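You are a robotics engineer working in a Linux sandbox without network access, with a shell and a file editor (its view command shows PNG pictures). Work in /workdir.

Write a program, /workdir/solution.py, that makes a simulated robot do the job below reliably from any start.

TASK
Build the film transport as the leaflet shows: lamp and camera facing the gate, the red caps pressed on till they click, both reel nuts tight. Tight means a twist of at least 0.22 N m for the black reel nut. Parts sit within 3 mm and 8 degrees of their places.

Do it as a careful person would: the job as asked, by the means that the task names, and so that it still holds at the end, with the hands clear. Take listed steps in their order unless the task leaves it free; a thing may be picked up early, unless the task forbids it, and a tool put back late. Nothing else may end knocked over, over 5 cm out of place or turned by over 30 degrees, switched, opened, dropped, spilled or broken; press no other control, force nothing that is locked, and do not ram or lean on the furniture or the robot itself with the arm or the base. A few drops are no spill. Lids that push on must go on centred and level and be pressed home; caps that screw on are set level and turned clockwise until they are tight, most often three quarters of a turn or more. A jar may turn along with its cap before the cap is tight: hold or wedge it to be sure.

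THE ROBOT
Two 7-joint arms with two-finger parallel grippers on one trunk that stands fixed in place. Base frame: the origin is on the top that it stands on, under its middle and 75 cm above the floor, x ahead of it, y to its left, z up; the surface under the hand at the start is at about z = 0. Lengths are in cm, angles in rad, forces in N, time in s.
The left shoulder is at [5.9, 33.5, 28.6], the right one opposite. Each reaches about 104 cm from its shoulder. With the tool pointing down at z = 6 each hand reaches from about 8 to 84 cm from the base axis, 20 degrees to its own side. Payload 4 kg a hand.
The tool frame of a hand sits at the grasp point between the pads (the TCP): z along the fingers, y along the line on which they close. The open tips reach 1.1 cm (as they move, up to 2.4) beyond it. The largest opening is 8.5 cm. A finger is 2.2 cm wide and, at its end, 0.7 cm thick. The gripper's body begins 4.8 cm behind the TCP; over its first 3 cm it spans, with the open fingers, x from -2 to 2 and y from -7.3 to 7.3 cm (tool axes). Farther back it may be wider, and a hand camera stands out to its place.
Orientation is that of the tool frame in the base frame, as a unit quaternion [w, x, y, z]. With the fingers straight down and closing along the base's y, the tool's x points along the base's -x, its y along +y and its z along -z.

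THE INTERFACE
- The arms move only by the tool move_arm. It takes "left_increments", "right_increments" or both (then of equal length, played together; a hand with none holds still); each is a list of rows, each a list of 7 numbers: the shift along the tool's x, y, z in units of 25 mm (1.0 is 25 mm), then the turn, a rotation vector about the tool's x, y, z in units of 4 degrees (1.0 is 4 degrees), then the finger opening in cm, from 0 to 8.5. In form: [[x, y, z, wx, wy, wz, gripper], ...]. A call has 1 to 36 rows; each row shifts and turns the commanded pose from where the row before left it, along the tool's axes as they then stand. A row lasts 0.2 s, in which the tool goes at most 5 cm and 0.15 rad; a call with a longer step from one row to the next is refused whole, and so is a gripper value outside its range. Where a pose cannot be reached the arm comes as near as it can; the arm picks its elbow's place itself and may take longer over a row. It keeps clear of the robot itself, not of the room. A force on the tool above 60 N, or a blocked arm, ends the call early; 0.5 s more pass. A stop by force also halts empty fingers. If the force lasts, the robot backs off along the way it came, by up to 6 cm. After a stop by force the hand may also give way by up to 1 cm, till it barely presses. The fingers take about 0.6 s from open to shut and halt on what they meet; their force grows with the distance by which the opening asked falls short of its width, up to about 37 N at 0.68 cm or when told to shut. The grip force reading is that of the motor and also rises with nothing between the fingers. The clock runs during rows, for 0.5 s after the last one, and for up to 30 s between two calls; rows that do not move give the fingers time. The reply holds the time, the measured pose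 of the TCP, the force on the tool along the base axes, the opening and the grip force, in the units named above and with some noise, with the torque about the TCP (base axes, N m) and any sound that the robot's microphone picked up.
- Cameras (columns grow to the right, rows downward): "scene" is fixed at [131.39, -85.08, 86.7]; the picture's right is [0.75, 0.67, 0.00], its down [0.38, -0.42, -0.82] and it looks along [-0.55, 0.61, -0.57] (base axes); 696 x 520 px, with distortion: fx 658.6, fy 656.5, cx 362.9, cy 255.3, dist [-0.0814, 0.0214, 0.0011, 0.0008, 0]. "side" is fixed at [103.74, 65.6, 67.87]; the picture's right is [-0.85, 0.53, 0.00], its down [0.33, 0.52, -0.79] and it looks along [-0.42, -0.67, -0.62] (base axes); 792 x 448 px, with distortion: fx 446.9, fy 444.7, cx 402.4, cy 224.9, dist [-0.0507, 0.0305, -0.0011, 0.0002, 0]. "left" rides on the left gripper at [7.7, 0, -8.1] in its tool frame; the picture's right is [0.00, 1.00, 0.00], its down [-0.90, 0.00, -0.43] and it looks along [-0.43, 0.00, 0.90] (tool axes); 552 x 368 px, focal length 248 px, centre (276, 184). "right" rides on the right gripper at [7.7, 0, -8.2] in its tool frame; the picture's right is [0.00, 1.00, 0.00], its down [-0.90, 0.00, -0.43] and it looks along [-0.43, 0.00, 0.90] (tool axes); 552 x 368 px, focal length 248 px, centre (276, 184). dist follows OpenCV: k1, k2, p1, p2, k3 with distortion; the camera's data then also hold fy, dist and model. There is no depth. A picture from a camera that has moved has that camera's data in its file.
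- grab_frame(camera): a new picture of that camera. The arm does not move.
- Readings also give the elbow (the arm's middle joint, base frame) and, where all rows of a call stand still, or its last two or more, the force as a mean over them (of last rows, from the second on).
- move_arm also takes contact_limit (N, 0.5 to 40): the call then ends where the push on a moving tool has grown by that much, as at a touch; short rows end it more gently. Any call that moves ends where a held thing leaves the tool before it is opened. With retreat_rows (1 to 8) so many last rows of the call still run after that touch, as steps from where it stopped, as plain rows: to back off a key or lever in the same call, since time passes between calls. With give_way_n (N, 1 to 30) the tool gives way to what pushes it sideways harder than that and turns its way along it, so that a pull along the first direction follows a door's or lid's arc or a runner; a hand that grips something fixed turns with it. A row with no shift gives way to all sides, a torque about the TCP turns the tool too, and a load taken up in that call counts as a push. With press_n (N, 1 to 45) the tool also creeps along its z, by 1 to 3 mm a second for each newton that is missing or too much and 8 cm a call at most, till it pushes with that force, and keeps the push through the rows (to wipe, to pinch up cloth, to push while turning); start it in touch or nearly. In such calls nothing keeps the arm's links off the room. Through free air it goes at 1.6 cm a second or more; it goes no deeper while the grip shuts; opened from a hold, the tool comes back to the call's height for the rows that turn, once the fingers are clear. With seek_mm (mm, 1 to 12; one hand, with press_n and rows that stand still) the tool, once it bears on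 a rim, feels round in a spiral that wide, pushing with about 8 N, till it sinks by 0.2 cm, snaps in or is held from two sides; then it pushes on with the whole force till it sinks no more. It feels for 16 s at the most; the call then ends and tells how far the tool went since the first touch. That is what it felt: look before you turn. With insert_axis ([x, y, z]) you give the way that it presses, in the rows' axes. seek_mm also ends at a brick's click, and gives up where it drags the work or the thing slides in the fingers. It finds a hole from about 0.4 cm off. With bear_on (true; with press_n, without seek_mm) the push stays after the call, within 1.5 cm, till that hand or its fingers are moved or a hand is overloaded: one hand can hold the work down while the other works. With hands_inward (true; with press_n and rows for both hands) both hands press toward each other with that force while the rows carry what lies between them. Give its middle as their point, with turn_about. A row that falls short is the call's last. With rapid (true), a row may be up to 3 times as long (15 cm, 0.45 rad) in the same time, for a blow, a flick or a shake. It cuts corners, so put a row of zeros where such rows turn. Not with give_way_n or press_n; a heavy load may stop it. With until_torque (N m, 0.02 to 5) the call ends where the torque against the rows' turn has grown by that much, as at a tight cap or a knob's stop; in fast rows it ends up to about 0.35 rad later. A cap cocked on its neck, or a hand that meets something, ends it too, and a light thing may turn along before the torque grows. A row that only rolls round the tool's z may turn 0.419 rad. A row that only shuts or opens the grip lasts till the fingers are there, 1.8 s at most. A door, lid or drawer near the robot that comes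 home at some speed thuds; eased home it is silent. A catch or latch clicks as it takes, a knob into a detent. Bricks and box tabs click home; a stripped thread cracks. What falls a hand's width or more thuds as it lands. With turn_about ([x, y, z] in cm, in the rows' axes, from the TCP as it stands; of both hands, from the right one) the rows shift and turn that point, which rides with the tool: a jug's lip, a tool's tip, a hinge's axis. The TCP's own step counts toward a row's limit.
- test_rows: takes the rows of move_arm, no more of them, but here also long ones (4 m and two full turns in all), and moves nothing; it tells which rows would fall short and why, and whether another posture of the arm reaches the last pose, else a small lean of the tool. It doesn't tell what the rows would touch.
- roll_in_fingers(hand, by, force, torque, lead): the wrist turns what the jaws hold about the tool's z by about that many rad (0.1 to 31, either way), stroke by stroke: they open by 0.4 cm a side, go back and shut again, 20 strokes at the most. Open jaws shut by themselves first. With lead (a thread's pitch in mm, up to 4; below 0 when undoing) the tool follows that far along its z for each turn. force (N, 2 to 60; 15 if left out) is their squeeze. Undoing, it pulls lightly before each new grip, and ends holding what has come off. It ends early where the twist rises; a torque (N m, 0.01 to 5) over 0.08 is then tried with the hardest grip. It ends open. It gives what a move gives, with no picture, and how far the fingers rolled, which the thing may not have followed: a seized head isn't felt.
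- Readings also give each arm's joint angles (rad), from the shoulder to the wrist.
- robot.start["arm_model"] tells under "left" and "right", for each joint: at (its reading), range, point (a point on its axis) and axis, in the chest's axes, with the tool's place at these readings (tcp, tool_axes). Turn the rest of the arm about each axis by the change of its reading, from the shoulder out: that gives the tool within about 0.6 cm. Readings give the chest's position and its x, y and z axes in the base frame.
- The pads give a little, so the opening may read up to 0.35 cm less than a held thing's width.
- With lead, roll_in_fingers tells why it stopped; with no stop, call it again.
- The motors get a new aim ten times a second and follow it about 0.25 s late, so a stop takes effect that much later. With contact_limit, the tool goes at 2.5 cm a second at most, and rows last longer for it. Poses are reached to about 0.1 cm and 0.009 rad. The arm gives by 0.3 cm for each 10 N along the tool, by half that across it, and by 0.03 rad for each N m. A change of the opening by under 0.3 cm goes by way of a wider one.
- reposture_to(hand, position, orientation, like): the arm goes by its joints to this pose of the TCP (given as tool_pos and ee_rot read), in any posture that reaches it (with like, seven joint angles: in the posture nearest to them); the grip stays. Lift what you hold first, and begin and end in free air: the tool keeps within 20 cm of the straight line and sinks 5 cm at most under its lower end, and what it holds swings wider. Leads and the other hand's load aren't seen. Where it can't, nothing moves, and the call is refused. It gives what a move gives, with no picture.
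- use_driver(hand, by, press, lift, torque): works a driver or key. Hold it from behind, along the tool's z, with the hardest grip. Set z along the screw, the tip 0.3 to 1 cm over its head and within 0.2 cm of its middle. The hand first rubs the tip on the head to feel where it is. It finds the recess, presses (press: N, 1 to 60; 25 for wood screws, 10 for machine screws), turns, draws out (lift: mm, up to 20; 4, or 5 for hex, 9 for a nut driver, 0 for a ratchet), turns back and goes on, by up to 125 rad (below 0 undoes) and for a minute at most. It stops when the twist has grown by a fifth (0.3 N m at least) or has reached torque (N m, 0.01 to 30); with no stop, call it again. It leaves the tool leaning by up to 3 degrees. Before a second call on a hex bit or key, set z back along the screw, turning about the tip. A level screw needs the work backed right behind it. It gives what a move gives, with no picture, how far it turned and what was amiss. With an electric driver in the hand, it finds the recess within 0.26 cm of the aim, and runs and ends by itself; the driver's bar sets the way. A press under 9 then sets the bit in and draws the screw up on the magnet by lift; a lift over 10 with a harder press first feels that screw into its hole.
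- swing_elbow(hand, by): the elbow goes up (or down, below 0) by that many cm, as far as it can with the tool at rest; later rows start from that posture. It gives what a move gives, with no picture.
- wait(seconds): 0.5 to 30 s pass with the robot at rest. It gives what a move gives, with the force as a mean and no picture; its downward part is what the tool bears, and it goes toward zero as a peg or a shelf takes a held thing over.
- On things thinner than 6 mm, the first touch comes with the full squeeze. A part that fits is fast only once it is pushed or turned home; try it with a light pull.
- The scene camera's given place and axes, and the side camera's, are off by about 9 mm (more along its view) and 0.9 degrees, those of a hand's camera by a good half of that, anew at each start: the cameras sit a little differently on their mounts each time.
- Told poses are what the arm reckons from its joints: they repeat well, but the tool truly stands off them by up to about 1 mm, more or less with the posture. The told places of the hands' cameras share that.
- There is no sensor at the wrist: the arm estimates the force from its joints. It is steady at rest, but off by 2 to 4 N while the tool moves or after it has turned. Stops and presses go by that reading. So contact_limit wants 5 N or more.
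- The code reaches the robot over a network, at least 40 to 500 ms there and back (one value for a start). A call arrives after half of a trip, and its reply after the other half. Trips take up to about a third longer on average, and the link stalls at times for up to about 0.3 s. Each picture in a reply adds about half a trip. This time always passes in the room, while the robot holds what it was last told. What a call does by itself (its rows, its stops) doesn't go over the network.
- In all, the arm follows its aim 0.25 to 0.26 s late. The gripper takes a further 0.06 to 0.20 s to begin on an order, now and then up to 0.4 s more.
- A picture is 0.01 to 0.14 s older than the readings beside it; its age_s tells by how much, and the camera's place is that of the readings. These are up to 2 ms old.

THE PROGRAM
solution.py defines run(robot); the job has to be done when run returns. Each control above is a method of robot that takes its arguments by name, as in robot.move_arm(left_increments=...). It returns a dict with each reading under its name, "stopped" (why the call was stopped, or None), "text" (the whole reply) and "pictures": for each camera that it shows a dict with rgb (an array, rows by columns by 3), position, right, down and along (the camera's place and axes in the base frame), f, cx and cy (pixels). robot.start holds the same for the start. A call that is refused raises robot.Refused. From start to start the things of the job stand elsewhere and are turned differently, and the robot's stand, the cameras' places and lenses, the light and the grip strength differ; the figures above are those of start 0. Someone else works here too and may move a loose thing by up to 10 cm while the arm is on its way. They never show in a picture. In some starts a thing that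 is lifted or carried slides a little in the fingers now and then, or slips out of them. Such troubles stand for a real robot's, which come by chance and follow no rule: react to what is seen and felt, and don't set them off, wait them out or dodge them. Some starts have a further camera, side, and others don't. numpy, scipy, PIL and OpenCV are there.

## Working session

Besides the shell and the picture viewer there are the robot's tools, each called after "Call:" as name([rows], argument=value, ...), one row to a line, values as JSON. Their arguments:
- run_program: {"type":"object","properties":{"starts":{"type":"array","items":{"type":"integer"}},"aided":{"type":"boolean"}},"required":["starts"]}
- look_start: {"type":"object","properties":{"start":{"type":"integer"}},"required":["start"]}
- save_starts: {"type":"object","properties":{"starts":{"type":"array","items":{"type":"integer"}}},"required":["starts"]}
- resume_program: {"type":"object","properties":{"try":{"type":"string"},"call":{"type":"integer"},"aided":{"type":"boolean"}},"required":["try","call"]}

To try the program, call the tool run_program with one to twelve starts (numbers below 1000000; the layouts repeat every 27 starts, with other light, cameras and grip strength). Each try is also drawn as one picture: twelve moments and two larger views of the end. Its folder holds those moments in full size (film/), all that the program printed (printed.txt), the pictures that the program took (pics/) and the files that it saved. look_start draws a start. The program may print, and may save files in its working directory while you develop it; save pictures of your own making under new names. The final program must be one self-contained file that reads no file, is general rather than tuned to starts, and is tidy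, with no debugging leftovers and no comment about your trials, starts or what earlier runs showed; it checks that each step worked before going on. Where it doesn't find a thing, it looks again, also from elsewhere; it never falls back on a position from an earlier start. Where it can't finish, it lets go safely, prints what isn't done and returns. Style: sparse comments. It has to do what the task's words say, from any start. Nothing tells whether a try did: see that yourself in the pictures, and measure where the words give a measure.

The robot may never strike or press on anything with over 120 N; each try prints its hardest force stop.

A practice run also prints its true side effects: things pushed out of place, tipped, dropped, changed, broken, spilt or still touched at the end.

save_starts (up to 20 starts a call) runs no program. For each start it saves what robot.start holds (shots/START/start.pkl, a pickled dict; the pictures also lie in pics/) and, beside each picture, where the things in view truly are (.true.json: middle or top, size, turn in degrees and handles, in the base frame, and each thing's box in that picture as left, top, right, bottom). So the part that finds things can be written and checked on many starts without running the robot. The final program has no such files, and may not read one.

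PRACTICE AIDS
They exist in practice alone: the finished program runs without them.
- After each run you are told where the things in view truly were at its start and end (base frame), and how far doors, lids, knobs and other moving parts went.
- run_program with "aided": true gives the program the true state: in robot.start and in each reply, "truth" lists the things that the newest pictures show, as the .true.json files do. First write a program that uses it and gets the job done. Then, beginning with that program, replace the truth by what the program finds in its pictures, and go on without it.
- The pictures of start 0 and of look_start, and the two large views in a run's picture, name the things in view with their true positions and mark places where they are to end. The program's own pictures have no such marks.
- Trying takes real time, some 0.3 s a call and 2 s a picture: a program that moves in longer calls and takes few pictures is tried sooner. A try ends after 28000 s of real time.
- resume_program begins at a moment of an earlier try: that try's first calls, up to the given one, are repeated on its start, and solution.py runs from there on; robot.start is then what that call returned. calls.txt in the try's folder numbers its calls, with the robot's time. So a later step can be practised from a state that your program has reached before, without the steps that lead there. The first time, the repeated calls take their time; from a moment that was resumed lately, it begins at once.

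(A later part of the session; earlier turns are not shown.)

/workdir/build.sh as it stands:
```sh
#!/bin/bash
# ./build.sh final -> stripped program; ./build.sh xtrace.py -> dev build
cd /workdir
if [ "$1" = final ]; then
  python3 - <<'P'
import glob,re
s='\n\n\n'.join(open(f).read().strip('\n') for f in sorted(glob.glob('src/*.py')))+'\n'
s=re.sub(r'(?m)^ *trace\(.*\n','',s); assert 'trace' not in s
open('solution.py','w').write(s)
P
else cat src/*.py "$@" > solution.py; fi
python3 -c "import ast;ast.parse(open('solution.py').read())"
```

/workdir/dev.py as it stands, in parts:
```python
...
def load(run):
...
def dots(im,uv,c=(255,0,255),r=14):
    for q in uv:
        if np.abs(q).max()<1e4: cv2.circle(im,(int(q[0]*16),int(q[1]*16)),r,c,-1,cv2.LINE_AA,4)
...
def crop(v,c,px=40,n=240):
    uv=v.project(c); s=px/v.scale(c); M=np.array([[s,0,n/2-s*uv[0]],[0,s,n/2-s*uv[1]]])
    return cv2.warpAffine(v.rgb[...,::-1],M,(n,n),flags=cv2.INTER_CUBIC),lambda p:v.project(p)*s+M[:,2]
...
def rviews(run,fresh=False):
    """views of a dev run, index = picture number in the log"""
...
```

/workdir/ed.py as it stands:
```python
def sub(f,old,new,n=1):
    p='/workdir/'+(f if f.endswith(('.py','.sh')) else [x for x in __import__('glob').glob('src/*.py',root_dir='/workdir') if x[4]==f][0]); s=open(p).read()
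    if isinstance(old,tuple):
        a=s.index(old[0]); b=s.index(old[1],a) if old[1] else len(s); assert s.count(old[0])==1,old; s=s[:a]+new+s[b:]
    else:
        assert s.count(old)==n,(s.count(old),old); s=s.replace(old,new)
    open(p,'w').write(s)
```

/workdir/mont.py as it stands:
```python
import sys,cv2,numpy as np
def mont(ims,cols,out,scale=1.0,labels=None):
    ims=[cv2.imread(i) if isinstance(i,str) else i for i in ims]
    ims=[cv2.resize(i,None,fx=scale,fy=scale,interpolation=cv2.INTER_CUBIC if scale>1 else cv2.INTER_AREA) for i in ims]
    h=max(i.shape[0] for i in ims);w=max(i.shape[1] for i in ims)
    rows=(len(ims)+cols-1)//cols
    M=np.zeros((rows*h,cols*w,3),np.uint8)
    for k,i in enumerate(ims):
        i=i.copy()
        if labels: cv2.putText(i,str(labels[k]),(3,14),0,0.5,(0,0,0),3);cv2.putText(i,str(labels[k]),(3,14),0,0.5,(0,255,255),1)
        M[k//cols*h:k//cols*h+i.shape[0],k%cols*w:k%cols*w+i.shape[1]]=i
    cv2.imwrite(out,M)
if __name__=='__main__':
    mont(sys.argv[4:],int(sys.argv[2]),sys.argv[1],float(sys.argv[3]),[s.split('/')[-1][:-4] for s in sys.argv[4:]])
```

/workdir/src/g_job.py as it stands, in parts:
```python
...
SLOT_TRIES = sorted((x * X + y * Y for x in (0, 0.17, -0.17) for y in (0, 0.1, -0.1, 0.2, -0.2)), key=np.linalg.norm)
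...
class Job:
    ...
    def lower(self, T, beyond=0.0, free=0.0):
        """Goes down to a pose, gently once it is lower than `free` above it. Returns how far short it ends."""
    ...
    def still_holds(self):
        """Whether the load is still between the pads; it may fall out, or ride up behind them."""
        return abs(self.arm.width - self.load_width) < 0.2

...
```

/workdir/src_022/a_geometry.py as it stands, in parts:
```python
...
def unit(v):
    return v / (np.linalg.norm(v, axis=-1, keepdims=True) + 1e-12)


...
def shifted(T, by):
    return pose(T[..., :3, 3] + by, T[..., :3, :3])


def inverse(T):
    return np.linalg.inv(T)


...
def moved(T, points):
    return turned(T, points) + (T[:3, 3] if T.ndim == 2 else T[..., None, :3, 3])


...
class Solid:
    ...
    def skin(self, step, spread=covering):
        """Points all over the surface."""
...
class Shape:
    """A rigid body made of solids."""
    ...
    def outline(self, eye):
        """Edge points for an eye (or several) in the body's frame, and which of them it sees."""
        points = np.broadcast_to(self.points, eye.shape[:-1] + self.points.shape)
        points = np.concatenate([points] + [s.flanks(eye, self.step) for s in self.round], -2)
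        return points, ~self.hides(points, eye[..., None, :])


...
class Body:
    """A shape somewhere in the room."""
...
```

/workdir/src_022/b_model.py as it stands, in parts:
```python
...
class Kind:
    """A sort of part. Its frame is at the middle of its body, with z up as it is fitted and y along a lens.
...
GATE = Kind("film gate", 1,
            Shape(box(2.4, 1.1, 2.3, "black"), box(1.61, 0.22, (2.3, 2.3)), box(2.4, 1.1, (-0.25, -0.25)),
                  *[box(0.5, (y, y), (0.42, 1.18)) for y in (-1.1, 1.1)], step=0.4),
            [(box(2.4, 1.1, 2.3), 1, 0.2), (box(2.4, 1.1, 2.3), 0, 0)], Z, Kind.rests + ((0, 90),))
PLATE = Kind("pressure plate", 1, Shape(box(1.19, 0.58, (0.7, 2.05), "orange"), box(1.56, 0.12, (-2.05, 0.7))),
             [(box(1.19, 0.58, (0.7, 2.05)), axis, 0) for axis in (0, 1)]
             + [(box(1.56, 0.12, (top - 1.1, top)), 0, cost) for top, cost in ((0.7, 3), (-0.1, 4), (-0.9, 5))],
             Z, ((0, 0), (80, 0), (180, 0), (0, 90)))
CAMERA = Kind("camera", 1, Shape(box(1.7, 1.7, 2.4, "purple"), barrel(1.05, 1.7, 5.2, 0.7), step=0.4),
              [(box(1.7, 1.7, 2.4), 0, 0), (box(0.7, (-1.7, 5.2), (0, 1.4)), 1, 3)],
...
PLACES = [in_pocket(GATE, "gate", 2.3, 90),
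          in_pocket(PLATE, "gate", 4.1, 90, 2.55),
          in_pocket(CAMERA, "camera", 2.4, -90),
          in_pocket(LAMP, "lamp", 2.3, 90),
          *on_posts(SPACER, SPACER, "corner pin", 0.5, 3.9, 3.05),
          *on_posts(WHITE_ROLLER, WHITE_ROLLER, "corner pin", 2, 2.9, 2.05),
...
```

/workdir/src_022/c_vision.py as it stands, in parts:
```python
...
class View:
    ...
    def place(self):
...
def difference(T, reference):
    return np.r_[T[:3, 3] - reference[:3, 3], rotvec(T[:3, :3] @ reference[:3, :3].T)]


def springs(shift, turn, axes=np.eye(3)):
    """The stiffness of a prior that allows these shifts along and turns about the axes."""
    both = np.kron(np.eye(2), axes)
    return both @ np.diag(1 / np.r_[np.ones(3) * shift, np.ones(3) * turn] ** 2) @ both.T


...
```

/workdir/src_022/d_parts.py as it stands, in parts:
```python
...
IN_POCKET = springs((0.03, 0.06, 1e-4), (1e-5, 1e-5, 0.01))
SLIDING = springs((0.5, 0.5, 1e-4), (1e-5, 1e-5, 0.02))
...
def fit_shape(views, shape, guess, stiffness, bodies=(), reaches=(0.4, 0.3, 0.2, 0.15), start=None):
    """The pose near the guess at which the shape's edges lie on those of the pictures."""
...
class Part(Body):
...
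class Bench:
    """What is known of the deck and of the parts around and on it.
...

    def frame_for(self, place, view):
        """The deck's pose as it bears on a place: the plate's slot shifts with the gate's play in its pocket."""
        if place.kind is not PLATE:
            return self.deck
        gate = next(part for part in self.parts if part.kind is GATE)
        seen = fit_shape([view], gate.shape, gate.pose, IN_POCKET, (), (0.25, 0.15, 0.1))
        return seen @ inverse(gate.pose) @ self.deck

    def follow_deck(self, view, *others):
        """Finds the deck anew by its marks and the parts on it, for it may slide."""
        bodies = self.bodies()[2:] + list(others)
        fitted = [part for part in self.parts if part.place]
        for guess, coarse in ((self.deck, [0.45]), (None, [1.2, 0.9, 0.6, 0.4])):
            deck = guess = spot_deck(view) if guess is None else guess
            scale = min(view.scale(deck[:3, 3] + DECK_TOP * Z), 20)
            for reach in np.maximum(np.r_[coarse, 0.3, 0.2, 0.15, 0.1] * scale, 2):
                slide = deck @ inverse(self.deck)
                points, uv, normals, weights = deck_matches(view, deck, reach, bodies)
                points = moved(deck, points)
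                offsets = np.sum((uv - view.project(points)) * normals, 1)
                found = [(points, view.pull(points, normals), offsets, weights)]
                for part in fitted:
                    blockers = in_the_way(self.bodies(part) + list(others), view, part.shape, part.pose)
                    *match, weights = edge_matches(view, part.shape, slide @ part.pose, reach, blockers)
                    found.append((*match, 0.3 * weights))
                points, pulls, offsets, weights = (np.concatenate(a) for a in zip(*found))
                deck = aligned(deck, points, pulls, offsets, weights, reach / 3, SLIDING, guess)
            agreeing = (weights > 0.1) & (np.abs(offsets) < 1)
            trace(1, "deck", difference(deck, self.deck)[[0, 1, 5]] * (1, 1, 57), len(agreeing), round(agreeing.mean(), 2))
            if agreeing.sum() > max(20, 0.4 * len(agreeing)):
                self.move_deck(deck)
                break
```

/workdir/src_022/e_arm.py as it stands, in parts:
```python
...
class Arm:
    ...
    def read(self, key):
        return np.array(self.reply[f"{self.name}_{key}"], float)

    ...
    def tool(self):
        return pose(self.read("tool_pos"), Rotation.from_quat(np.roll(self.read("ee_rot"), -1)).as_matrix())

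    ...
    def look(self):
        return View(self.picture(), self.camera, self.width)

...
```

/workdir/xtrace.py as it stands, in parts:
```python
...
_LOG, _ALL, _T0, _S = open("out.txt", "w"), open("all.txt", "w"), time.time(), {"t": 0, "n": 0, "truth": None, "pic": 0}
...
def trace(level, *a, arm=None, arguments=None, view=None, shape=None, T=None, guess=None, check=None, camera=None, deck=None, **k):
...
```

View /workdir/v/a.png

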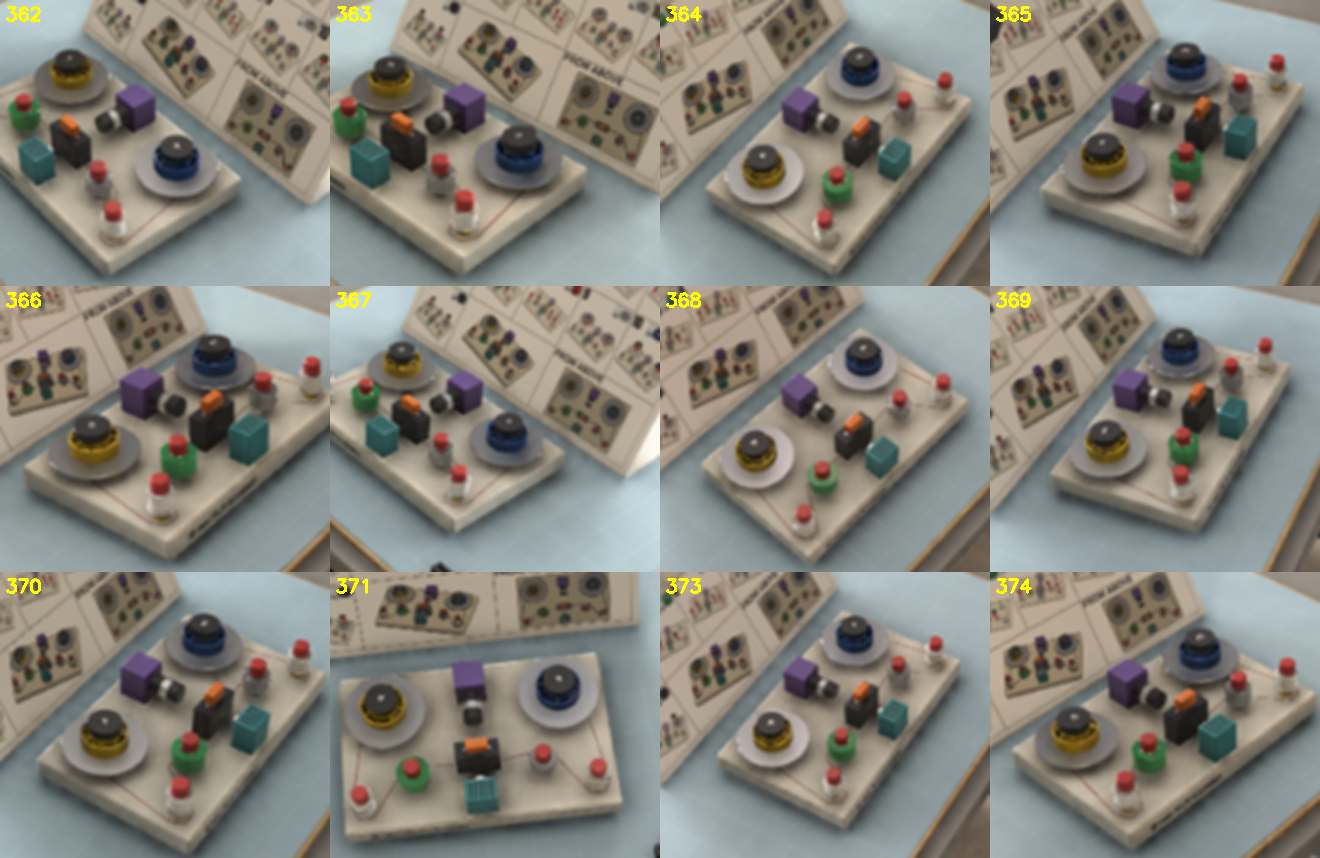

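View /workdir/v/b.png

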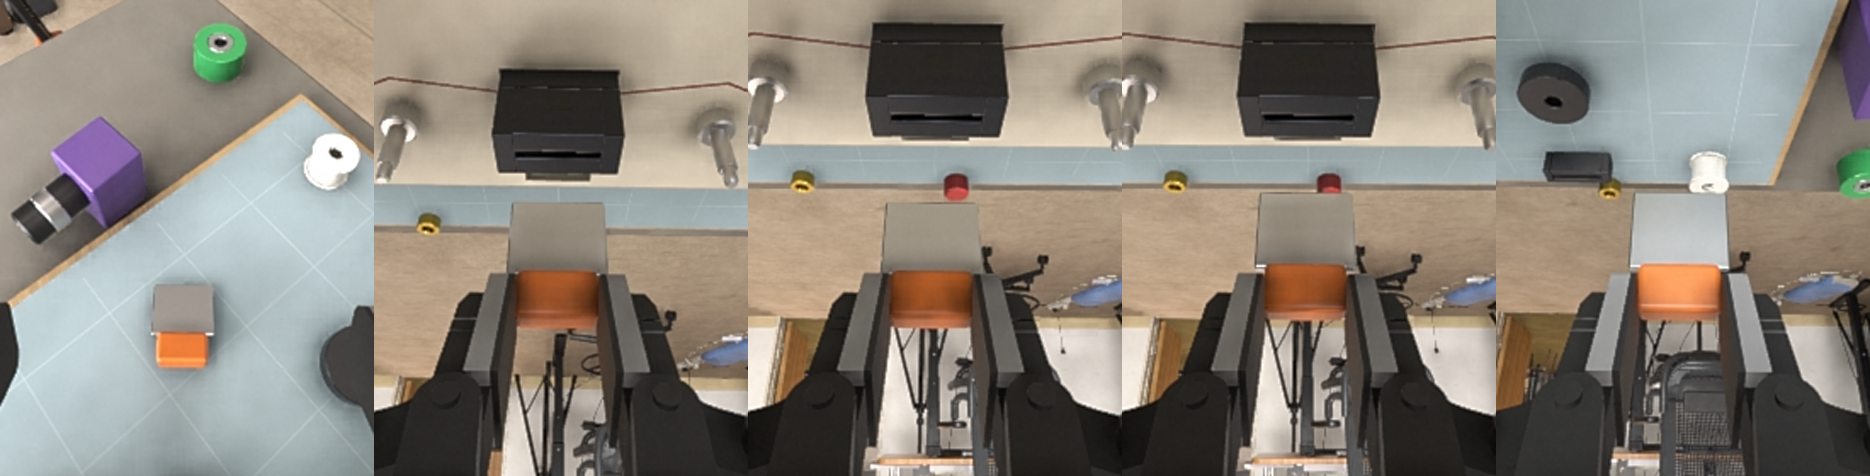

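```bash
cd /workdir && cat xgate.py; cat st5.py; ./build.sh xtrace.py xgate.py
```

```text
_bear2 = Job.get_bearings
def _get_bearings2(self):
    _bear2(self); b = self.bench; g = b.loose(GATE)[0]; g.place, g.pose = PLACES[0], b.deck @ PLACES[0].pose
Job.get_bearings = _get_bearings2
PLACES[2:] = []
from sim import *
import re
def vec(s): return np.array([float(x) for x in s.split()])
for f in sorted(glob.glob(f'runs/{sys.argv[1]}_*/all.txt')):
    run=f.split('/')[1]; L=open(f).read(); seg=L[L.find('===== pressure plate'):]; seg=seg[:seg.find('fitted?')].split('\n')
    try: i=[n for n,l in enumerate(seg) if 'lowered' in l][0]
    except IndexError: continue
    p=int(re.search(r'\|p(\d+)\]',seg[i])[1]); tool=lambda l:vec(re.search(r'\} \[(.*?)\]',l)[1])
    touch=tool(seg[i-1]); js=[n for n,l in enumerate(seg) if 'felt' in l]; fin=tool(seg[js[-1]-1]) if js else touch
    V,cams,decks=rviews(run); v=V[p]; _,_,P,guess=pickle.load(open(f'runs/{run}/dbg/{p:03d}_in.pkl','rb'))
    bs=[b for b in sorted(glob.glob(f'runs/{run}/dbg/bench*.pkl')) if int(b[-7:-4])<=p]; b,_,_=loadb(bs[-1])
    b.follow_deck(v,Body(PLATE.shape,P)); g0=b.at(PLACES[0]).pose
    g=fit_shape([v],GATE.shape,g0,springs((.2,.2,.001),(.001,.001,.02)),[Body(PLATE.shape,P)],(.3,.2,.15,.1,.1))
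    tip=moved(P,-2.05*Z)-v.tool[:3,3]
    print(run[-3:],v.tool[:3,2].round(1),'direct' if not js else 'FELT  ','deck',(tip+touch-g0[:3,3])[:2].round(2),'gate',(tip+touch-g[:3,3])[:2].round(2),'fin',(fin-touch)[:2].round(2) if js else '','trk',re.search(r'lowered \S+ (\[.*?\])',seg[i])[1],flush=True)
```

```bash
cd /workdir && cat > xplate.py <<'P'


PLACES[2:] = []
def _slot_in(self, place, T):
    for n, offset in enumerate(SLOT_TRIES):
        if self.still_holds():
            short = self.lower(shifted(T, offset), 0.5, place.entry + 0.9)
            trace(1, "lowered", round(short, 2), self.arm.tool[:2, 3] - T[:2, 3], offset[:2], difference(self.arm.tool, T)[3:] * 57, self.arm.read("force"))
            if n in (0, 3, 4) or short < 0.7:
                v = self.arm.look()
                trace(1, "touch", n, [(t["name"], t["centre"], t["tilt"], t["yaw"]) for t in _S["truth"] or [] if t["name"] in ("film gate", "pressure plate")], moved(v.tool @ self.held, 0 * Z), view=v, shape=PLATE.shape, T=v.tool @ self.held, guess=(self.bench.deck, T, self.held, short))
            if short < 0.7:
                return True
    return False
Job.slot_in = _slot_in
P
./build.sh xtrace.py xplate.py
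```

```text
(no output)
```

Call:
run_program(starts=[373,352,361,353], aided=true)

```text
start 373: the program ran to its end; ended at 250 s after 121 calls; force stops 0; side effects: none; picture: runs/024_start373/film.png
truly, at the start (base frame, cm): reel platter middle [37.3, -37.5, 2.0], turned -48.0 degrees; yellow film core middle [48.2, 14.5, 1.9], turned -15.0 degrees; brass spacer middle [74.0, -17.4, 1.6], turned -9.0 degrees; white guide roller middle [74.7, -33.4, 2.1], turned 14.0 degrees; reel platter middle [42.4, 24.5, 2.0], turned -175.0 degrees; blue film core middle [56.8, -46.8, 0.8], turned 104.0 degrees; brass spacer middle [75.0, 13.6, 1.6], turned 29.0 degrees; white guide roller middle [72.0, 20.7, 2.1], turned 64.0 degrees; green cleaning roller middle [73.4, 32.0, 1.0], turned -109.0 degrees; film sprocket middle [50.2, -28.5, 2.1], turned -111.0 degrees; film gate middle [70.7, -26.6, 3.4], turned -48.0 degrees; pressure plate middle [74.5, 9.1, 1.6], turned -156.0 degrees; lamp house middle [71.0, -39.9, 3.4], turned -33.0 degrees; scanner camera middle [59.4, 28.0, 2.4], turned -85.0 degrees; black reel nut middle [57.0, -36.6, 1.8], turned -135.0 degrees; black reel nut middle [64.7, 12.2, 1.8], turned 120.0 degrees
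truly, at the end (base frame, cm): reel platter middle [37.3, -37.5, 2.0], turned -48.0 degrees; yellow film core middle [48.2, 14.5, 1.9], turned -15.0 degrees; brass spacer middle [74.0, -17.4, 1.6], turned -9.0 degrees; white guide roller middle [74.7, -33.4, 2.1], turned 14.0 degrees; reel platter middle [42.4, 24.5, 2.0], turned -175.0 degrees; blue film core middle [56.8, -46.8, 0.8], turned 104.0 degrees; brass spacer middle [75.0, 13.6, 1.6], turned 29.0 degrees; white guide roller middle [72.0, 20.7, 2.1], turned 64.0 degrees; green cleaning roller middle [73.4, 32.0, 1.0], turned -109.0 degrees; film sprocket middle [50.2, -28.5, 2.1], turned -111.0 degrees; film gate middle [59.8, -8.0, 5.4], turned -90.0 degrees; pressure plate middle [59.8, -8.0, 7.2], turned 90.0 degrees; lamp house middle [71.0, -39.9, 3.4], turned -33.0 degrees; scanner camera middle [59.4, 28.0, 2.4], turned -85.0 degrees; black reel nut middle [57.0, -36.6, 1.8], turned -135.0 degrees; black reel nut middle [64.7, 12.2, 1.8], turned 120.0 degrees

start 352: the program ran to its end; ended at 252 s after 127 calls; force stops 0; side effects: none; picture: runs/024_start352/film.png
truly, at the start (base frame, cm): reel platter middle [38.6, -32.7, 2.0], turned -107.0 degrees; yellow film core middle [65.7, 36.1, 0.8], turned 9.0 degrees; brass spacer middle [69.7, -25.7, 1.6], turned -112.0 degrees; white guide roller middle [64.2, -42.5, 1.0], turned 106.0 degrees; reel platter middle [40.5, 32.1, 1.8], turned 5.0 degrees; blue film core middle [51.4, -37.5, 1.7], turned 83.0 degrees; brass spacer middle [41.5, 16.8, 1.6], turned -30.0 degrees; white guide roller middle [71.7, 25.9, 1.5], turned -79.0 degrees; green cleaning roller middle [65.2, 10.1, 2.1], turned -76.0 degrees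; film sprocket middle [71.5, -37.2, 1.6], turned 5.0 degrees; film gate middle [65.9, -1.1, 3.4], turned -142.0 degrees; pressure plate middle [69.4, 13.2, 1.5], turned -93.0 degrees; lamp house middle [68.6, -30.5, 3.4], turned 14.0 degrees; scanner camera middle [57.1, 34.2, 2.4], turned -27.0 degrees; black reel nut middle [51.0, -24.0, 1.8], turned 90.0 degrees; black reel nut middle [49.2, 34.7, 0.7], turned 136.0 degrees
truly, at the end (base frame, cm): reel platter middle [38.6, -32.7, 2.0], turned -107.0 degrees; yellow film core middle [65.7, 36.1, 0.8], turned 9.0 degrees; brass spacer middle [69.7, -25.7, 1.6], turned -112.0 degrees; white guide roller middle [64.2, -42.5, 1.0], turned 106.0 degrees; reel platter middle [40.5, 32.1, 1.8], turned 5.0 degrees; blue film core middle [51.4, -37.5, 1.7], turned 83.0 degrees; brass spacer middle [41.5, 16.8, 1.6], turned -30.0 degrees; white guide roller middle [71.7, 25.9, 1.5], turned -79.0 degrees; green cleaning roller middle [65.2, 10.1, 2.1], turned -76.0 degrees; film sprocket middle [71.5, -37.2, 1.6], turned 5.0 degrees; film gate middle [54.8, -3.0, 5.4], turned -90.0 degrees; pressure plate middle [54.8, -3.1, 7.2], turned 90.0 degrees; lamp house middle [68.6, -30.5, 3.4], turned 14.0 degrees; scanner camera middle [57.1, 34.2, 2.4], turned -27.0 degrees; black reel nut middle [51.0, -24.0, 1.8], turned 90.0 degrees; black reel nut middle [49.2, 34.7, 0.7], turned 136.0 degrees

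start 361: the program ran to its end; ended at 246 s after 128 calls; force stops 0; side effects: none; picture: runs/024_start361/film.png
truly, at the start (base frame, cm): reel platter middle [39.4, -36.8, 2.0], turned -80.0 degrees; yellow film core middle [57.1, 19.1, 1.9], turned 87.0 degrees; brass spacer middle [75.0, -14.0, 1.6], turned 84.0 degrees; white guide roller middle [60.8, -39.6, 1.2], turned -13.0 degrees; reel platter middle [40.4, 29.5, 2.0], turned 175.0 degrees; blue film core middle [49.9, -40.6, 0.8], turned -151.0 degrees; brass spacer middle [75.1, -24.0, 1.6], turned 71.0 degrees; white guide roller middle [54.7, 32.5, 1.6], turned -41.0 degrees; green cleaning roller middle [71.2, 11.1, 2.1], turned -155.0 degrees; film sprocket middle [47.2, -27.7, 2.1], turned -82.0 degrees; film gate middle [65.1, -29.8, 3.4], turned -1.0 degrees; pressure plate middle [71.4, 2.8, 1.6], turned -62.0 degrees; lamp house middle [53.7, -24.0, 3.4], turned -172.0 degrees; scanner camera middle [75.0, 26.7, 3.5], turned -17.0 degrees; black reel nut middle [56.2, -33.9, 1.8], turned 172.0 degrees; black reel nut middle [62.9, 33.3, 0.7], turned -52.0 degrees
truly, at the end (base frame, cm): reel platter middle [39.4, -36.8, 2.0], turned -80.0 degrees; yellow film core middle [57.1, 19.1, 1.9], turned 87.0 degrees; brass spacer middle [75.0, -14.0, 1.6], turned 84.0 degrees; white guide roller middle [60.8, -39.6, 1.2], turned -13.0 degrees; reel platter middle [40.4, 29.5, 2.0], turned 175.0 degrees; blue film core middle [49.9, -40.6, 0.8], turned -151.0 degrees; brass spacer middle [75.1, -24.0, 1.6], turned 71.0 degrees; white guide roller middle [54.7, 32.5, 1.6], turned -41.0 degrees; green cleaning roller middle [71.2, 11.1, 2.1], turned -155.0 degrees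; film sprocket middle [47.2, -27.7, 2.1], turned -82.0 degrees; film gate middle [59.8, -3.0, 5.4], turned -90.0 degrees; pressure plate middle [59.8, -3.1, 7.2], turned 90.0 degrees; lamp house middle [53.7, -24.0, 3.4], turned -172.0 degrees; scanner camera middle [75.0, 26.7, 3.5], turned -17.0 degrees; black reel nut middle [56.2, -33.9, 1.8], turned 172.0 degrees; black reel nut middle [62.9, 33.3, 0.7], turned -52.0 degrees

start 353: the program ran to its end; ended at 286 s after 175 calls; force stops 0; side effects: none; picture: runs/024_start353/film.png
truly, at the start (base frame, cm): reel platter middle [46.5, -24.8, 2.0], turned 90.0 degrees; yellow film core middle [58.1, 31.3, 1.9], turned 67.0 degrees; brass spacer middle [46.2, 23.0, 1.6], turned -132.0 degrees; white guide roller middle [66.0, -33.4, 1.0], turned -82.0 degrees; reel platter middle [41.5, 33.6, 2.0], turned -136.0 degrees; blue film core middle [36.9, -26.7, 1.9], turned 32.0 degrees; brass spacer middle [76.5, -2.3, 0.5], turned -147.0 degrees; white guide roller middle [62.1, 40.9, 1.0], turned -176.0 degrees; green cleaning roller middle [56.8, 22.2, 2.1], turned -143.0 degrees; film sprocket middle [70.7, -5.6, 2.1], turned 80.0 degrees; film gate middle [74.7, -22.4, 3.4], turned -166.0 degrees; pressure plate middle [63.2, 24.6, 1.6], turned 167.0 degrees; lamp house middle [55.2, -34.3, 2.3], turned 10.0 degrees; scanner camera middle [72.6, 35.3, 3.5], turned -107.0 degrees; black reel nut middle [71.5, -37.7, 0.7], turned -68.0 degrees; black reel nut middle [55.7, 40.8, 0.7], turned 83.0 degrees
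truly, at the end (base frame, cm): reel platter middle [46.5, -24.8, 2.0], turned 90.0 degrees; yellow film core middle [58.1, 31.3, 1.9], turned 67.0 degrees; brass spacer middle [46.2, 23.0, 1.6], turned -132.0 degrees; white guide roller middle [66.0, -33.4, 1.0], turned -82.0 degrees; reel platter middle [41.5, 33.6, 2.0], turned -136.0 degrees; blue film core middle [36.9, -26.7, 1.9], turned 32.0 degrees; brass spacer middle [76.5, -2.3, 0.5], turned -147.0 degrees; white guide roller middle [62.1, 40.9, 1.0], turned -176.0 degrees; green cleaning roller middle [56.8, 22.2, 2.1], turned -143.0 degrees; film sprocket middle [70.7, -5.6, 2.1], turned 80.0 degrees; film gate middle [59.8, 2.0, 5.4], turned -90.0 degrees; pressure plate middle [59.7, 2.0, 7.2], turned 90.0 degrees; lamp house middle [55.2, -34.3, 2.3], turned 10.0 degrees; scanner camera middle [72.6, 35.3, 3.5], turned -107.0 degrees; black reel nut middle [71.5, -37.7, 0.7], turned -68.0 degrees; black reel nut middle [55.7, 40.8, 0.7], turned 83.0 degrees
```

```bash
cd /workdir && for r in runs/024_*; do echo "## $r"; awk '/===== pressure plate/{f=1} f' $r/out.txt | grep -E 'pick|in hand|held|lowered|touch|deck' | sed "s/'film gate', //; s/'pressure plate', //; s/^\[[0-9]*|[0-9]*m|/[/" | cut -c1-170; done; python3 - <<'P'
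from dev import *
ims=[]
for r in sorted(glob.glob('runs/024_*')):
    V,_,_=rviews(os.path.basename(r)); f=sorted(glob.glob(r+'/dbg/*_to.pkl'))[0]; i,_,P,(deck,T,held,short)=pickle.load(open(f,'rb')); v=V[i]
    im,g=crop(v,moved(P,-1.5*Z),55,380); a=im.copy()
    for sh,U in((PLATE.shape,P),(GATE.shape,deck@PLACES[0].pose)):
        p,vis=sh.outline(moved(inverse(U),v.eye)); dots(im,g(moved(U,p[vis])))
    ims.append(np.vstack([a,im]))
cv2.imwrite('v/a.png',np.hstack(ims))
P
```

```text
## runs/024_start352
[p31] pick left pressure plate [69.45 13.17 1.56] cost 13.8 lean [ 6.36 12.5 ] err [ 0.05 -0.03 0.06] 76 74
[p32] in hand [ 0.39 -0.67 -0.56 -0.55] [([ 0.04, 0. , 0. , -0. , -0.01, 0.12]), ([-0.06, 0. , 0.22, -0. , 3.27, 0.03])]
[p32] held err [ 0.1 -0.3 0.14] 82 80
[p36] pick left pressure plate [52.64 20.21 1.57] cost 12.1 lean [35. 45.] err [ 0.04 0.01 -0.03] 80 80
[p37] in hand [ 0.54 -0.47 -0.42 -0.5 ] [([ 0.1 , -0.03, 0. , 0. , 0.04, -0.02]), ([ 0.07, -0.02, 0.07, 0. , 1.82, -0.04])]
[p37] held err [ 0.1 -0.01 0.13] 1 0
[p37] deck [ 0.01 -0.08 -0.08] 225 0.84
[p37] lowered -0.03 [ 0.06 -0. ] [0. 0.] [-0.12 -0.09 -0.06] [ 2.5 1.6 -0.2]
[p38] touch 0 [([54.8, -3.0, 5.4], 0, -90.0), ([54.8, -3.1, 7.2], 1, 90.0)] [54.88 -3.11 7.26]
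[p39] deck [ 0.03 -0.03 0.06] 207 0.78
## runs/024_start353
[p31] pick left pressure plate [63.01 24.66 1.57] cost 11.6 lean [50. 30.] err [-0.19 0.06 -0.03] 80 80
[p32] in hand [ 0.51 -0.47 -0.46 -0.47] [([ 0.14, -0.01, 0.01, 0. , 0.05, -0.08]), ([ 0.17, -0.01, 0.01, 0.01, 3.08, -0.08])]
[p32] held err [0.05 0.03 0.09] 3 0
[p32] deck [-0.12 0.09 -0.06] 247 0.94
[p32] lowered 2.58 [ 0.07 -0.03] [0. 0.] [-0.18 0.03 0.17] [ 0. -0.2 0.2]
[p33] touch 0 [([59.8, 2.0, 5.4], 0, -90.0), ([59.7, 2.0, 9.8], 4, 90.0)] [59.74 2. 9.87]
[p33] lowered 2.62 [-0.03 0.06] [0. 0.1] [-0.15 0.03 0.06] [-0.8 0.7 2.7]
[p33] lowered 2.59 [ 0.04 -0.02] [ 0. -0.1] [ 0.18 -0.22 0.14] [-1.2 0.3 2.1]
[p33] lowered 2.61 [ 0.1 -0.06] [0.17 0. ] [-0.01 0.25 -0.49] [ 0.2 -0.2 1.3]
[p34] touch 3 [([59.8, 2.0, 5.4], 0, -90.0), ([59.7, 2.0, 9.7], 4, 90.0)] [59.77 2.01 9.87]
[p34] lowered 2.6 [-0.12 0.04] [-0.17 0. ] [-0.07 -0.08 0.2 ] [-0.2 0.4 2.6]
[p35] touch 4 [([59.8, 2.0, 5.4], 0, -90.0), ([59.5, 2.1, 9.8], 4, 90.0)] [59.53 2.09 9.86]
[p35] lowered 2.58 [0.16 0.15] [0.17 0.1 ] [ 0.07 -0.22 0.12] [0.6 0.5 3.3]
[p35] lowered 2.58 [ 0.16 -0.15] [ 0.17 -0.1 ] [0.29 0.03 0.17] [1.3 0.3 1.1]
[p35] lowered 2.61 [-0.16 0.06] [-0.17 0.1 ] [-0.15 0.25 -0.41] [-0.9 0.5 2.3]
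[p35] lowered 2.58 [-0.16 -0.12] [-0.17 -0.1 ] [-0.04 0.03 0.09] [-0.3 1.3 2.3]
[p35] lowered 2.6 [-0. 0.26] [0. 0.2] [-0.07 0.03 0.2 ] [0.2 0. 1.7]
[p35] lowered 2.59 [-0.05 -0.25] [ 0. -0.2] [-0.04 0.03 0.09] [ 0.5 -1.1 2.9]
[p35] lowered 2.58 [0.13 0.28] [0.17 0.2 ] [ 0.15 -0.22 -0.22] [0. 0.3 1.9]
[p35] lowered 2.59 [ 0.17 -0.18] [ 0.17 -0.2 ] [-0.1 0.14 -0.16] [ 0.3 -0.4 2.8]
[p35] lowered 2.59 [-0.12 0.06] [-0.17 0.2 ] [ 0.15 -0.22 0.25] [-0.3 -1.5 1.4]
[p35] lowered 2.57 [-0.15 -0.13] [-0.17 -0.2 ] [-0.21 0.14 -0.19] [-0.2 0.6 2.5]
[p36] in hand [ 0.44 -0.48 -0.48 -0.48] [([ 0.11, 0.01, 0.01, -0. , -0.02, 0.04]), ([ 0.09, 0.01, 0.23, -0. , 5.74, 0.03])]
[p36] held err [0.18 0.06 0.12] 5 0
[p36] deck [ 0.03 -0.03 0.05] 248 0.92
[p36] lowered 2.61 [0.01 0.02] [0. 0.] [ 0.09 -0.24 -0. ] [0.2 0.1 0.7]
[p37] touch 0 [([59.8, 2.0, 5.4], 0, -90.0), ([59.6, 2.0, 9.8], 5, 90.0)] [59.75 2.05 9.87]
[p37] lowered 2.6 [-0.06 0.14] [0. 0.1] [-0.05 0.48 0.08] [-1. 0.2 2.2]
[p37] lowered 2.59 [ 0.07 -0.11] [ 0. -0.1] [-0.08 -0.46 0.19] [-0.8 -0.5 1.6]
[p37] lowered 2.59 [ 0.12 -0.05] [0.17 0. ] [ 0.07 0.48 -0.36] [ 0.2 -1.2 1.8]
[p38] touch 3 [([59.8, 2.0, 5.4], 0, -90.0), ([59.7, 2.0, 9.8], 6, 90.0)] [59.82 1.98 9.86]
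[p38] lowered 2.59 [-0.1 0.01] [-0.17 0. ] [ 0.03 -0.46 0.22] [0. 0.7 1.6]
[p39] touch 4 [([59.8, 2.0, 5.4], 0, -90.0), ([59.5, 2.0, 9.8], 5, 90.0)] [59.66 2.03 9.88]
[p39] lowered 2.58 [0.16 0.18] [0.17 0.1 ] [-0.1 0.01 -0.17] [ 0.2 -0.4 1.4]
[p39] lowered 2.59 [ 0.14 -0.1 ] [ 0.17 -0.1 ] [ 0.01 0.12 -0.14] [0.4 0. 0.4]
[p39] lowered 2.59 [-0.18 -0.02] [-0.17 0.1 ] [0.03 0.23 0.22] [0.1 0.2 2.5]
[p39] lowered 2.6 [-0.16 -0.04] [-0.17 -0.1 ] [-0.07 0.12 -0.28] [-1.1 0.2 0.7]
[p39] lowered 2.58 [-0.03 0.13] [0. 0.2] [ 0.36 -0.13 0.31] [ 0. -0.5 2.7]
[p39] lowered 2.59 [-0.01 -0.16] [ 0. -0.2] [ 0.04 0.01 -0.25] [-0.9 -0.7 1.3]
[p39] lowered 2.58 [0.18 0.25] [0.17 0.2 ] [-0.11 -0.24 0.3 ] [1.2 0.3 1.5]
[p39] lowered 2.57 [ 0.13 -0.25] [ 0.17 -0.2 ] [-0.24 0.37 -0.09] [ 0.1 -0.4 2.2]
[p39] lowered 2.58 [-0.13 0.24] [-0.17 0.2 ] [ 0.12 -0.1 -0.11] [-0.3 1.4 1.3]
[p39] lowered 2.56 [-0.18 -0.29] [-0.17 -0.2 ] [-0.13 -0.24 -0.06] [-1. 1.1 1.1]
[p40] in hand [0.41 0.44 0.43 0.44] [([ 0.11, 0. , 0.01, -0. , -0.01, 0. ]), ([ 0.26, 0.01, -0.07, -0. , 7.18, -0.01])]
[p40] held err [0.11 0.02 0.05] 7 7
[p40] deck [-0.01 -0.01 -0.02] 248 0.89
[p40] lowered 2.53 [-0.04 0.05] [0. 0.] [ 0.34 -0.31 -0.01] [0.2 0.3 0.4]
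[p41] touch 0 [([59.8, 2.0, 5.4], 0, -90.0), ([59.7, 2.1, 9.7], 1, 90.0)] [59.71 2.1 9.82]
[p41] lowered -0.04 [0.07 0.03] [0. 0.1] [-0.17 0.16 0.07] [ 0.9 -0.9 1.6]
[p42] touch 1 [([59.8, 2.0, 5.4], 0, -90.0), ([59.7, 2.0, 7.2], 1, 90.0)] [59.78 2.03 7.26]
[p43] deck [ 0.02 0.05 -0.1 ] 229 0.81
## runs/024_start361
[p31] pick left pressure plate [71.3 2.62 1.57] cost 10.0 lean [12.5 12.5] err [-0.1 -0.18 -0.03] 80 80
[p32] in hand [ 0.57 -0.31 -0.48 -0.48] [([ 0.12, -0.02, 0.01, -0. , -0.01, 0.15]), ([ 0.05, -0.03, 0.23, 0. , -3.28, -0.03])]
[p32] held err [-0.22 -0.06 0.05] 81 80
[p36] pick left pressure plate [49.9 23.6 1.57] cost 10.6 lean [50. 30.] err [-0.1 -0.2 -0.03] 80 80
[p37] in hand [ 0.5 -0.52 -0.51 -0.52] [([-0.12, -0.01, -0.01, 0. , 0.07, 0. ]), ([-0.05, -0.01, -0.12, 0. , 1.04, -0.01])]
[p37] held err [ 0.05 -0.06 -0.09] 1 0
[p37] deck [-0.03 -0.15 -0.1 ] 249 0.87
[p37] lowered 2.44 [ 0.05 -0.01] [0. 0.] [-0.13 -0.3 -0.17] [0.6 0.3 0.5]
[p38] touch 0 [([59.8, -3.0, 5.4], 0, -90.0), ([59.7, -3.1, 9.7], 1, 90.0)] [59.76 -3.17 9.69]
[p38] lowered 2.46 [-0.05 0.07] [0. 0.1] [ 0.23 -0.2 -0.19] [ 0.9 0.9 -1.1]
[p38] lowered 2.48 [ 0.07 -0.06] [ 0. -0.1] [-0.22 0.28 0.16] [-0.6 2.4 0.4]
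[p38] lowered -0.15 [ 0.14 -0. ] [0.17 0. ] [ 0.3 -0.31 0.42] [0.2 2.8 3. ]
[p39] touch 3 [([59.8, -3.0, 5.4], 0, -90.0), ([59.8, -3.1, 7.1], 1, 91.0)] [59.85 -3.13 7.1 ]
[p40] deck [ 0. -0.02 0.05] 233 0.85
## runs/024_start373
[p31] pick left pressure plate [74.6 9.06 1.57] cost 13.9 lean [12.5 12.5] err [ 0.1 -0.04 -0.03] 80 80
[p32] in hand [ 0.51 -0.5 -0.47 -0.48] [([-0.13, -0.01, -0. , -0. , 0.02, 0.1 ]), ([-0.14, -0.02, -0.03, -0. , 3.85, -0.09])]
[p32] held err [ 0.21 -0.05 -0. ] 81 80
[p36] pick left pressure plate [59.58 19.07 1.57] cost 10.9 lean [50. 30.] err [ 0.08 -0.03 -0.03] 80 80
[p37] in hand [ 0.53 0.27 -0.47 -0.47] [([ 0.01, -0.01, -0. , 0. , 0.04, -0.04]), ([ 0.3 , -0.01, 0.06, -0. , 4.71, -0.01])]
[p37] held err [0.06 0.06 0. ] 2 0
[p37] deck [ 0.14 -0.21 0.25] 241 0.84
[p37] lowered 2.56 [ 0.01 -0. ] [0. 0.] [-0.13 0.13 -0.1 ] [1.4 1.6 1.4]
[p38] touch 0 [([59.8, -8.0, 5.4], 0, -90.0), ([59.8, -8.1, 9.7], 2, 90.0)] [59.89 -8.11 9.73]
[p38] lowered -0.05 [-0.01 0.09] [0. 0.1] [ 0.2 -0.23 -0.01] [-1.9 -0.7 1. ]
[p39] touch 1 [([59.8, -8.0, 5.4], 0, -90.0), ([59.9, -8.0, 7.2], 1, 90.0)] [59.92 -7.98 7.14]
[p40] deck [-0. 0.04 -0.12] 231 0.72
```

View /workdir/v/a.png

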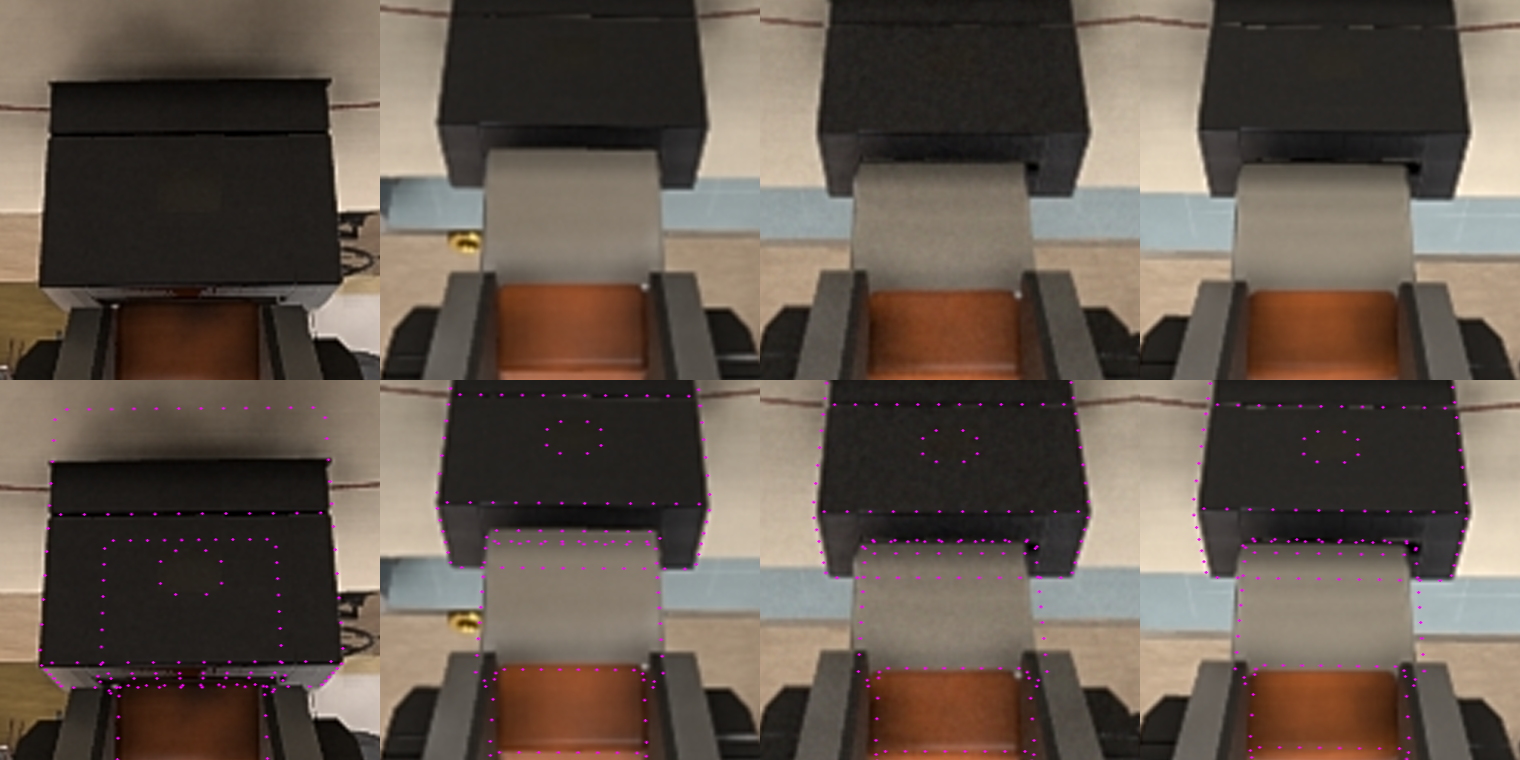

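```bash
cd /workdir; python3 - <<'P'
from ed import sub
sub('d',('    def frame_for(self','    def follow_deck('),'''    def gate_seen(self, view, stiffness, *blockers):
        gate = next(part for part in self.parts if part.kind is GATE)
        return gate.pose, fit_shape([view], gate.shape, gate.pose, stiffness, blockers, (0.25, 0.15, 0.1))

    def frame_for(self, place, view):
        """The deck's pose as it bears on a place: the plate's slot shifts with the gate's play in its pocket."""
        if place.kind is not PLATE:
            return self.deck
        centred, seen = self.gate_seen(view, IN_POCKET)
        return seen @ inverse(centred) @ self.deck

    def way_to_slot(self, view, plate):
        """The shift that takes the blade of a plate which stands on the gate over the slot."""
        slack = springs((0.2, 0.15, 0.1), (0.004, 0.08, 0.02), view.tool[:3, :3])
        plate = fit_shape([view], BLADE, plate, slack, (), (0.3, 0.2, 0.15, 0.1))
        slot = moved(self.gate_seen(view, SLIDING, Body(PLATE.shape, plate))[1], GATE.shape.solids[0].half * Z)
        face = plate[:3, 1] * np.sign(plate[:3, 1] @ (view.eye - slot)) * BLADE.solids[0].half[1]
        ray = moved(plate, BLADE.skin[:, 2].min() * Z) + face - view.eye
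        return (slot + face - view.eye - ray * (slot - view.eye)[2] / ray[2]) * (1, 1, 0)

''')
sub('b','CAMERA = Kind(','BLADE = Shape(PLATE.shape.solids[1])\nCAMERA = Kind(')
P
cat > t24.py <<'P'
from dev import *
ims=[]
for r in sorted(glob.glob('runs/'+sys.argv[1])):
    V,_,_=rviews(os.path.basename(r))
    for f in sorted(glob.glob(r+'/dbg/*_to.pkl')):
        i,_,P,(deck,T,held,short)=pickle.load(open(f,'rb')); v=V[i]; b=Bench(deck); b.parts=[Part(GATE.shape,deck@PLACES[0].pose,GATE,[],True,PLACES[0])]
        if short<.7: print(r[-3:],i,'IN at',(v.tool-T)[:2,3].round(2)); continue
        got=[]; G=Bench.way_to_slot.__globals__; G['fit_shape']=lambda *a,**k:(got.append((a[1],fit_shape(*a,**k))),got[-1][1])[1]
        w=b.way_to_slot(v,P); print(r[-3:],i,'at',(v.tool-T)[:2,3].round(2),'way',w[:2].round(2),'=> aim',((v.tool-T)[:2,3]+w[:2]).round(2),'elev',np.degrees(np.arcsin(unit(v.eye-moved(P,-2*Z))[2])).round())
        im,g=crop(v,moved(P,-2*Z),55,300)
        for sh,U in got: p,vis=sh.outline(moved(inverse(U),v.eye)); dots(im,g(moved(U,p[vis])),(255,0,255) if sh is GATE.shape else (0,255,0))
        ims.append(im)
ims+=[ims[0]*0]*(-len(ims)%4); cv2.imwrite('v/a.png',np.vstack([np.hstack(ims[i:i+4]) for i in range(0,min(len(ims),12),4)]))
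P
python3 t24.py '024_*'
```

```text
352 38 IN at [ 0.06 -0.02]
353 33 at [ 0.07 -0.04] way [ 0.22 -0.  ] => aim [ 0.29 -0.04] elev 33.0
353 34 at [ 0.12 -0.03] way [ 0.2  -0.01] => aim [ 0.32 -0.04] elev 33.0
353 35 at [-0.14  0.05] way [ 0.42 -0.08] => aim [ 0.28 -0.03] elev 33.0
353 37 at [0.02 0.03] way [ 0.32 -0.07] => aim [ 0.34 -0.04] elev 32.0
353 38 at [ 0.13 -0.03] way [ 0.24 -0.01] => aim [ 0.37 -0.05] elev 33.0
353 39 at [-0.08  0.01] way [ 0.45 -0.05] => aim [ 0.37 -0.04] elev 32.0
353 41 at [-0.01  0.08] way [ 0.11 -0.13] => aim [ 0.11 -0.05] elev 26.0
353 42 IN at [0.08 0.03]
361 38 at [0.03 0.  ] way [0.09 0.18] => aim [0.12 0.19] elev 34.0
361 39 IN at [0.12 0.01]
373 38 at [ 0. -0.] way [0.02 0.16] => aim [0.02 0.16] elev 35.0
373 39 IN at [0.01 0.11]
```

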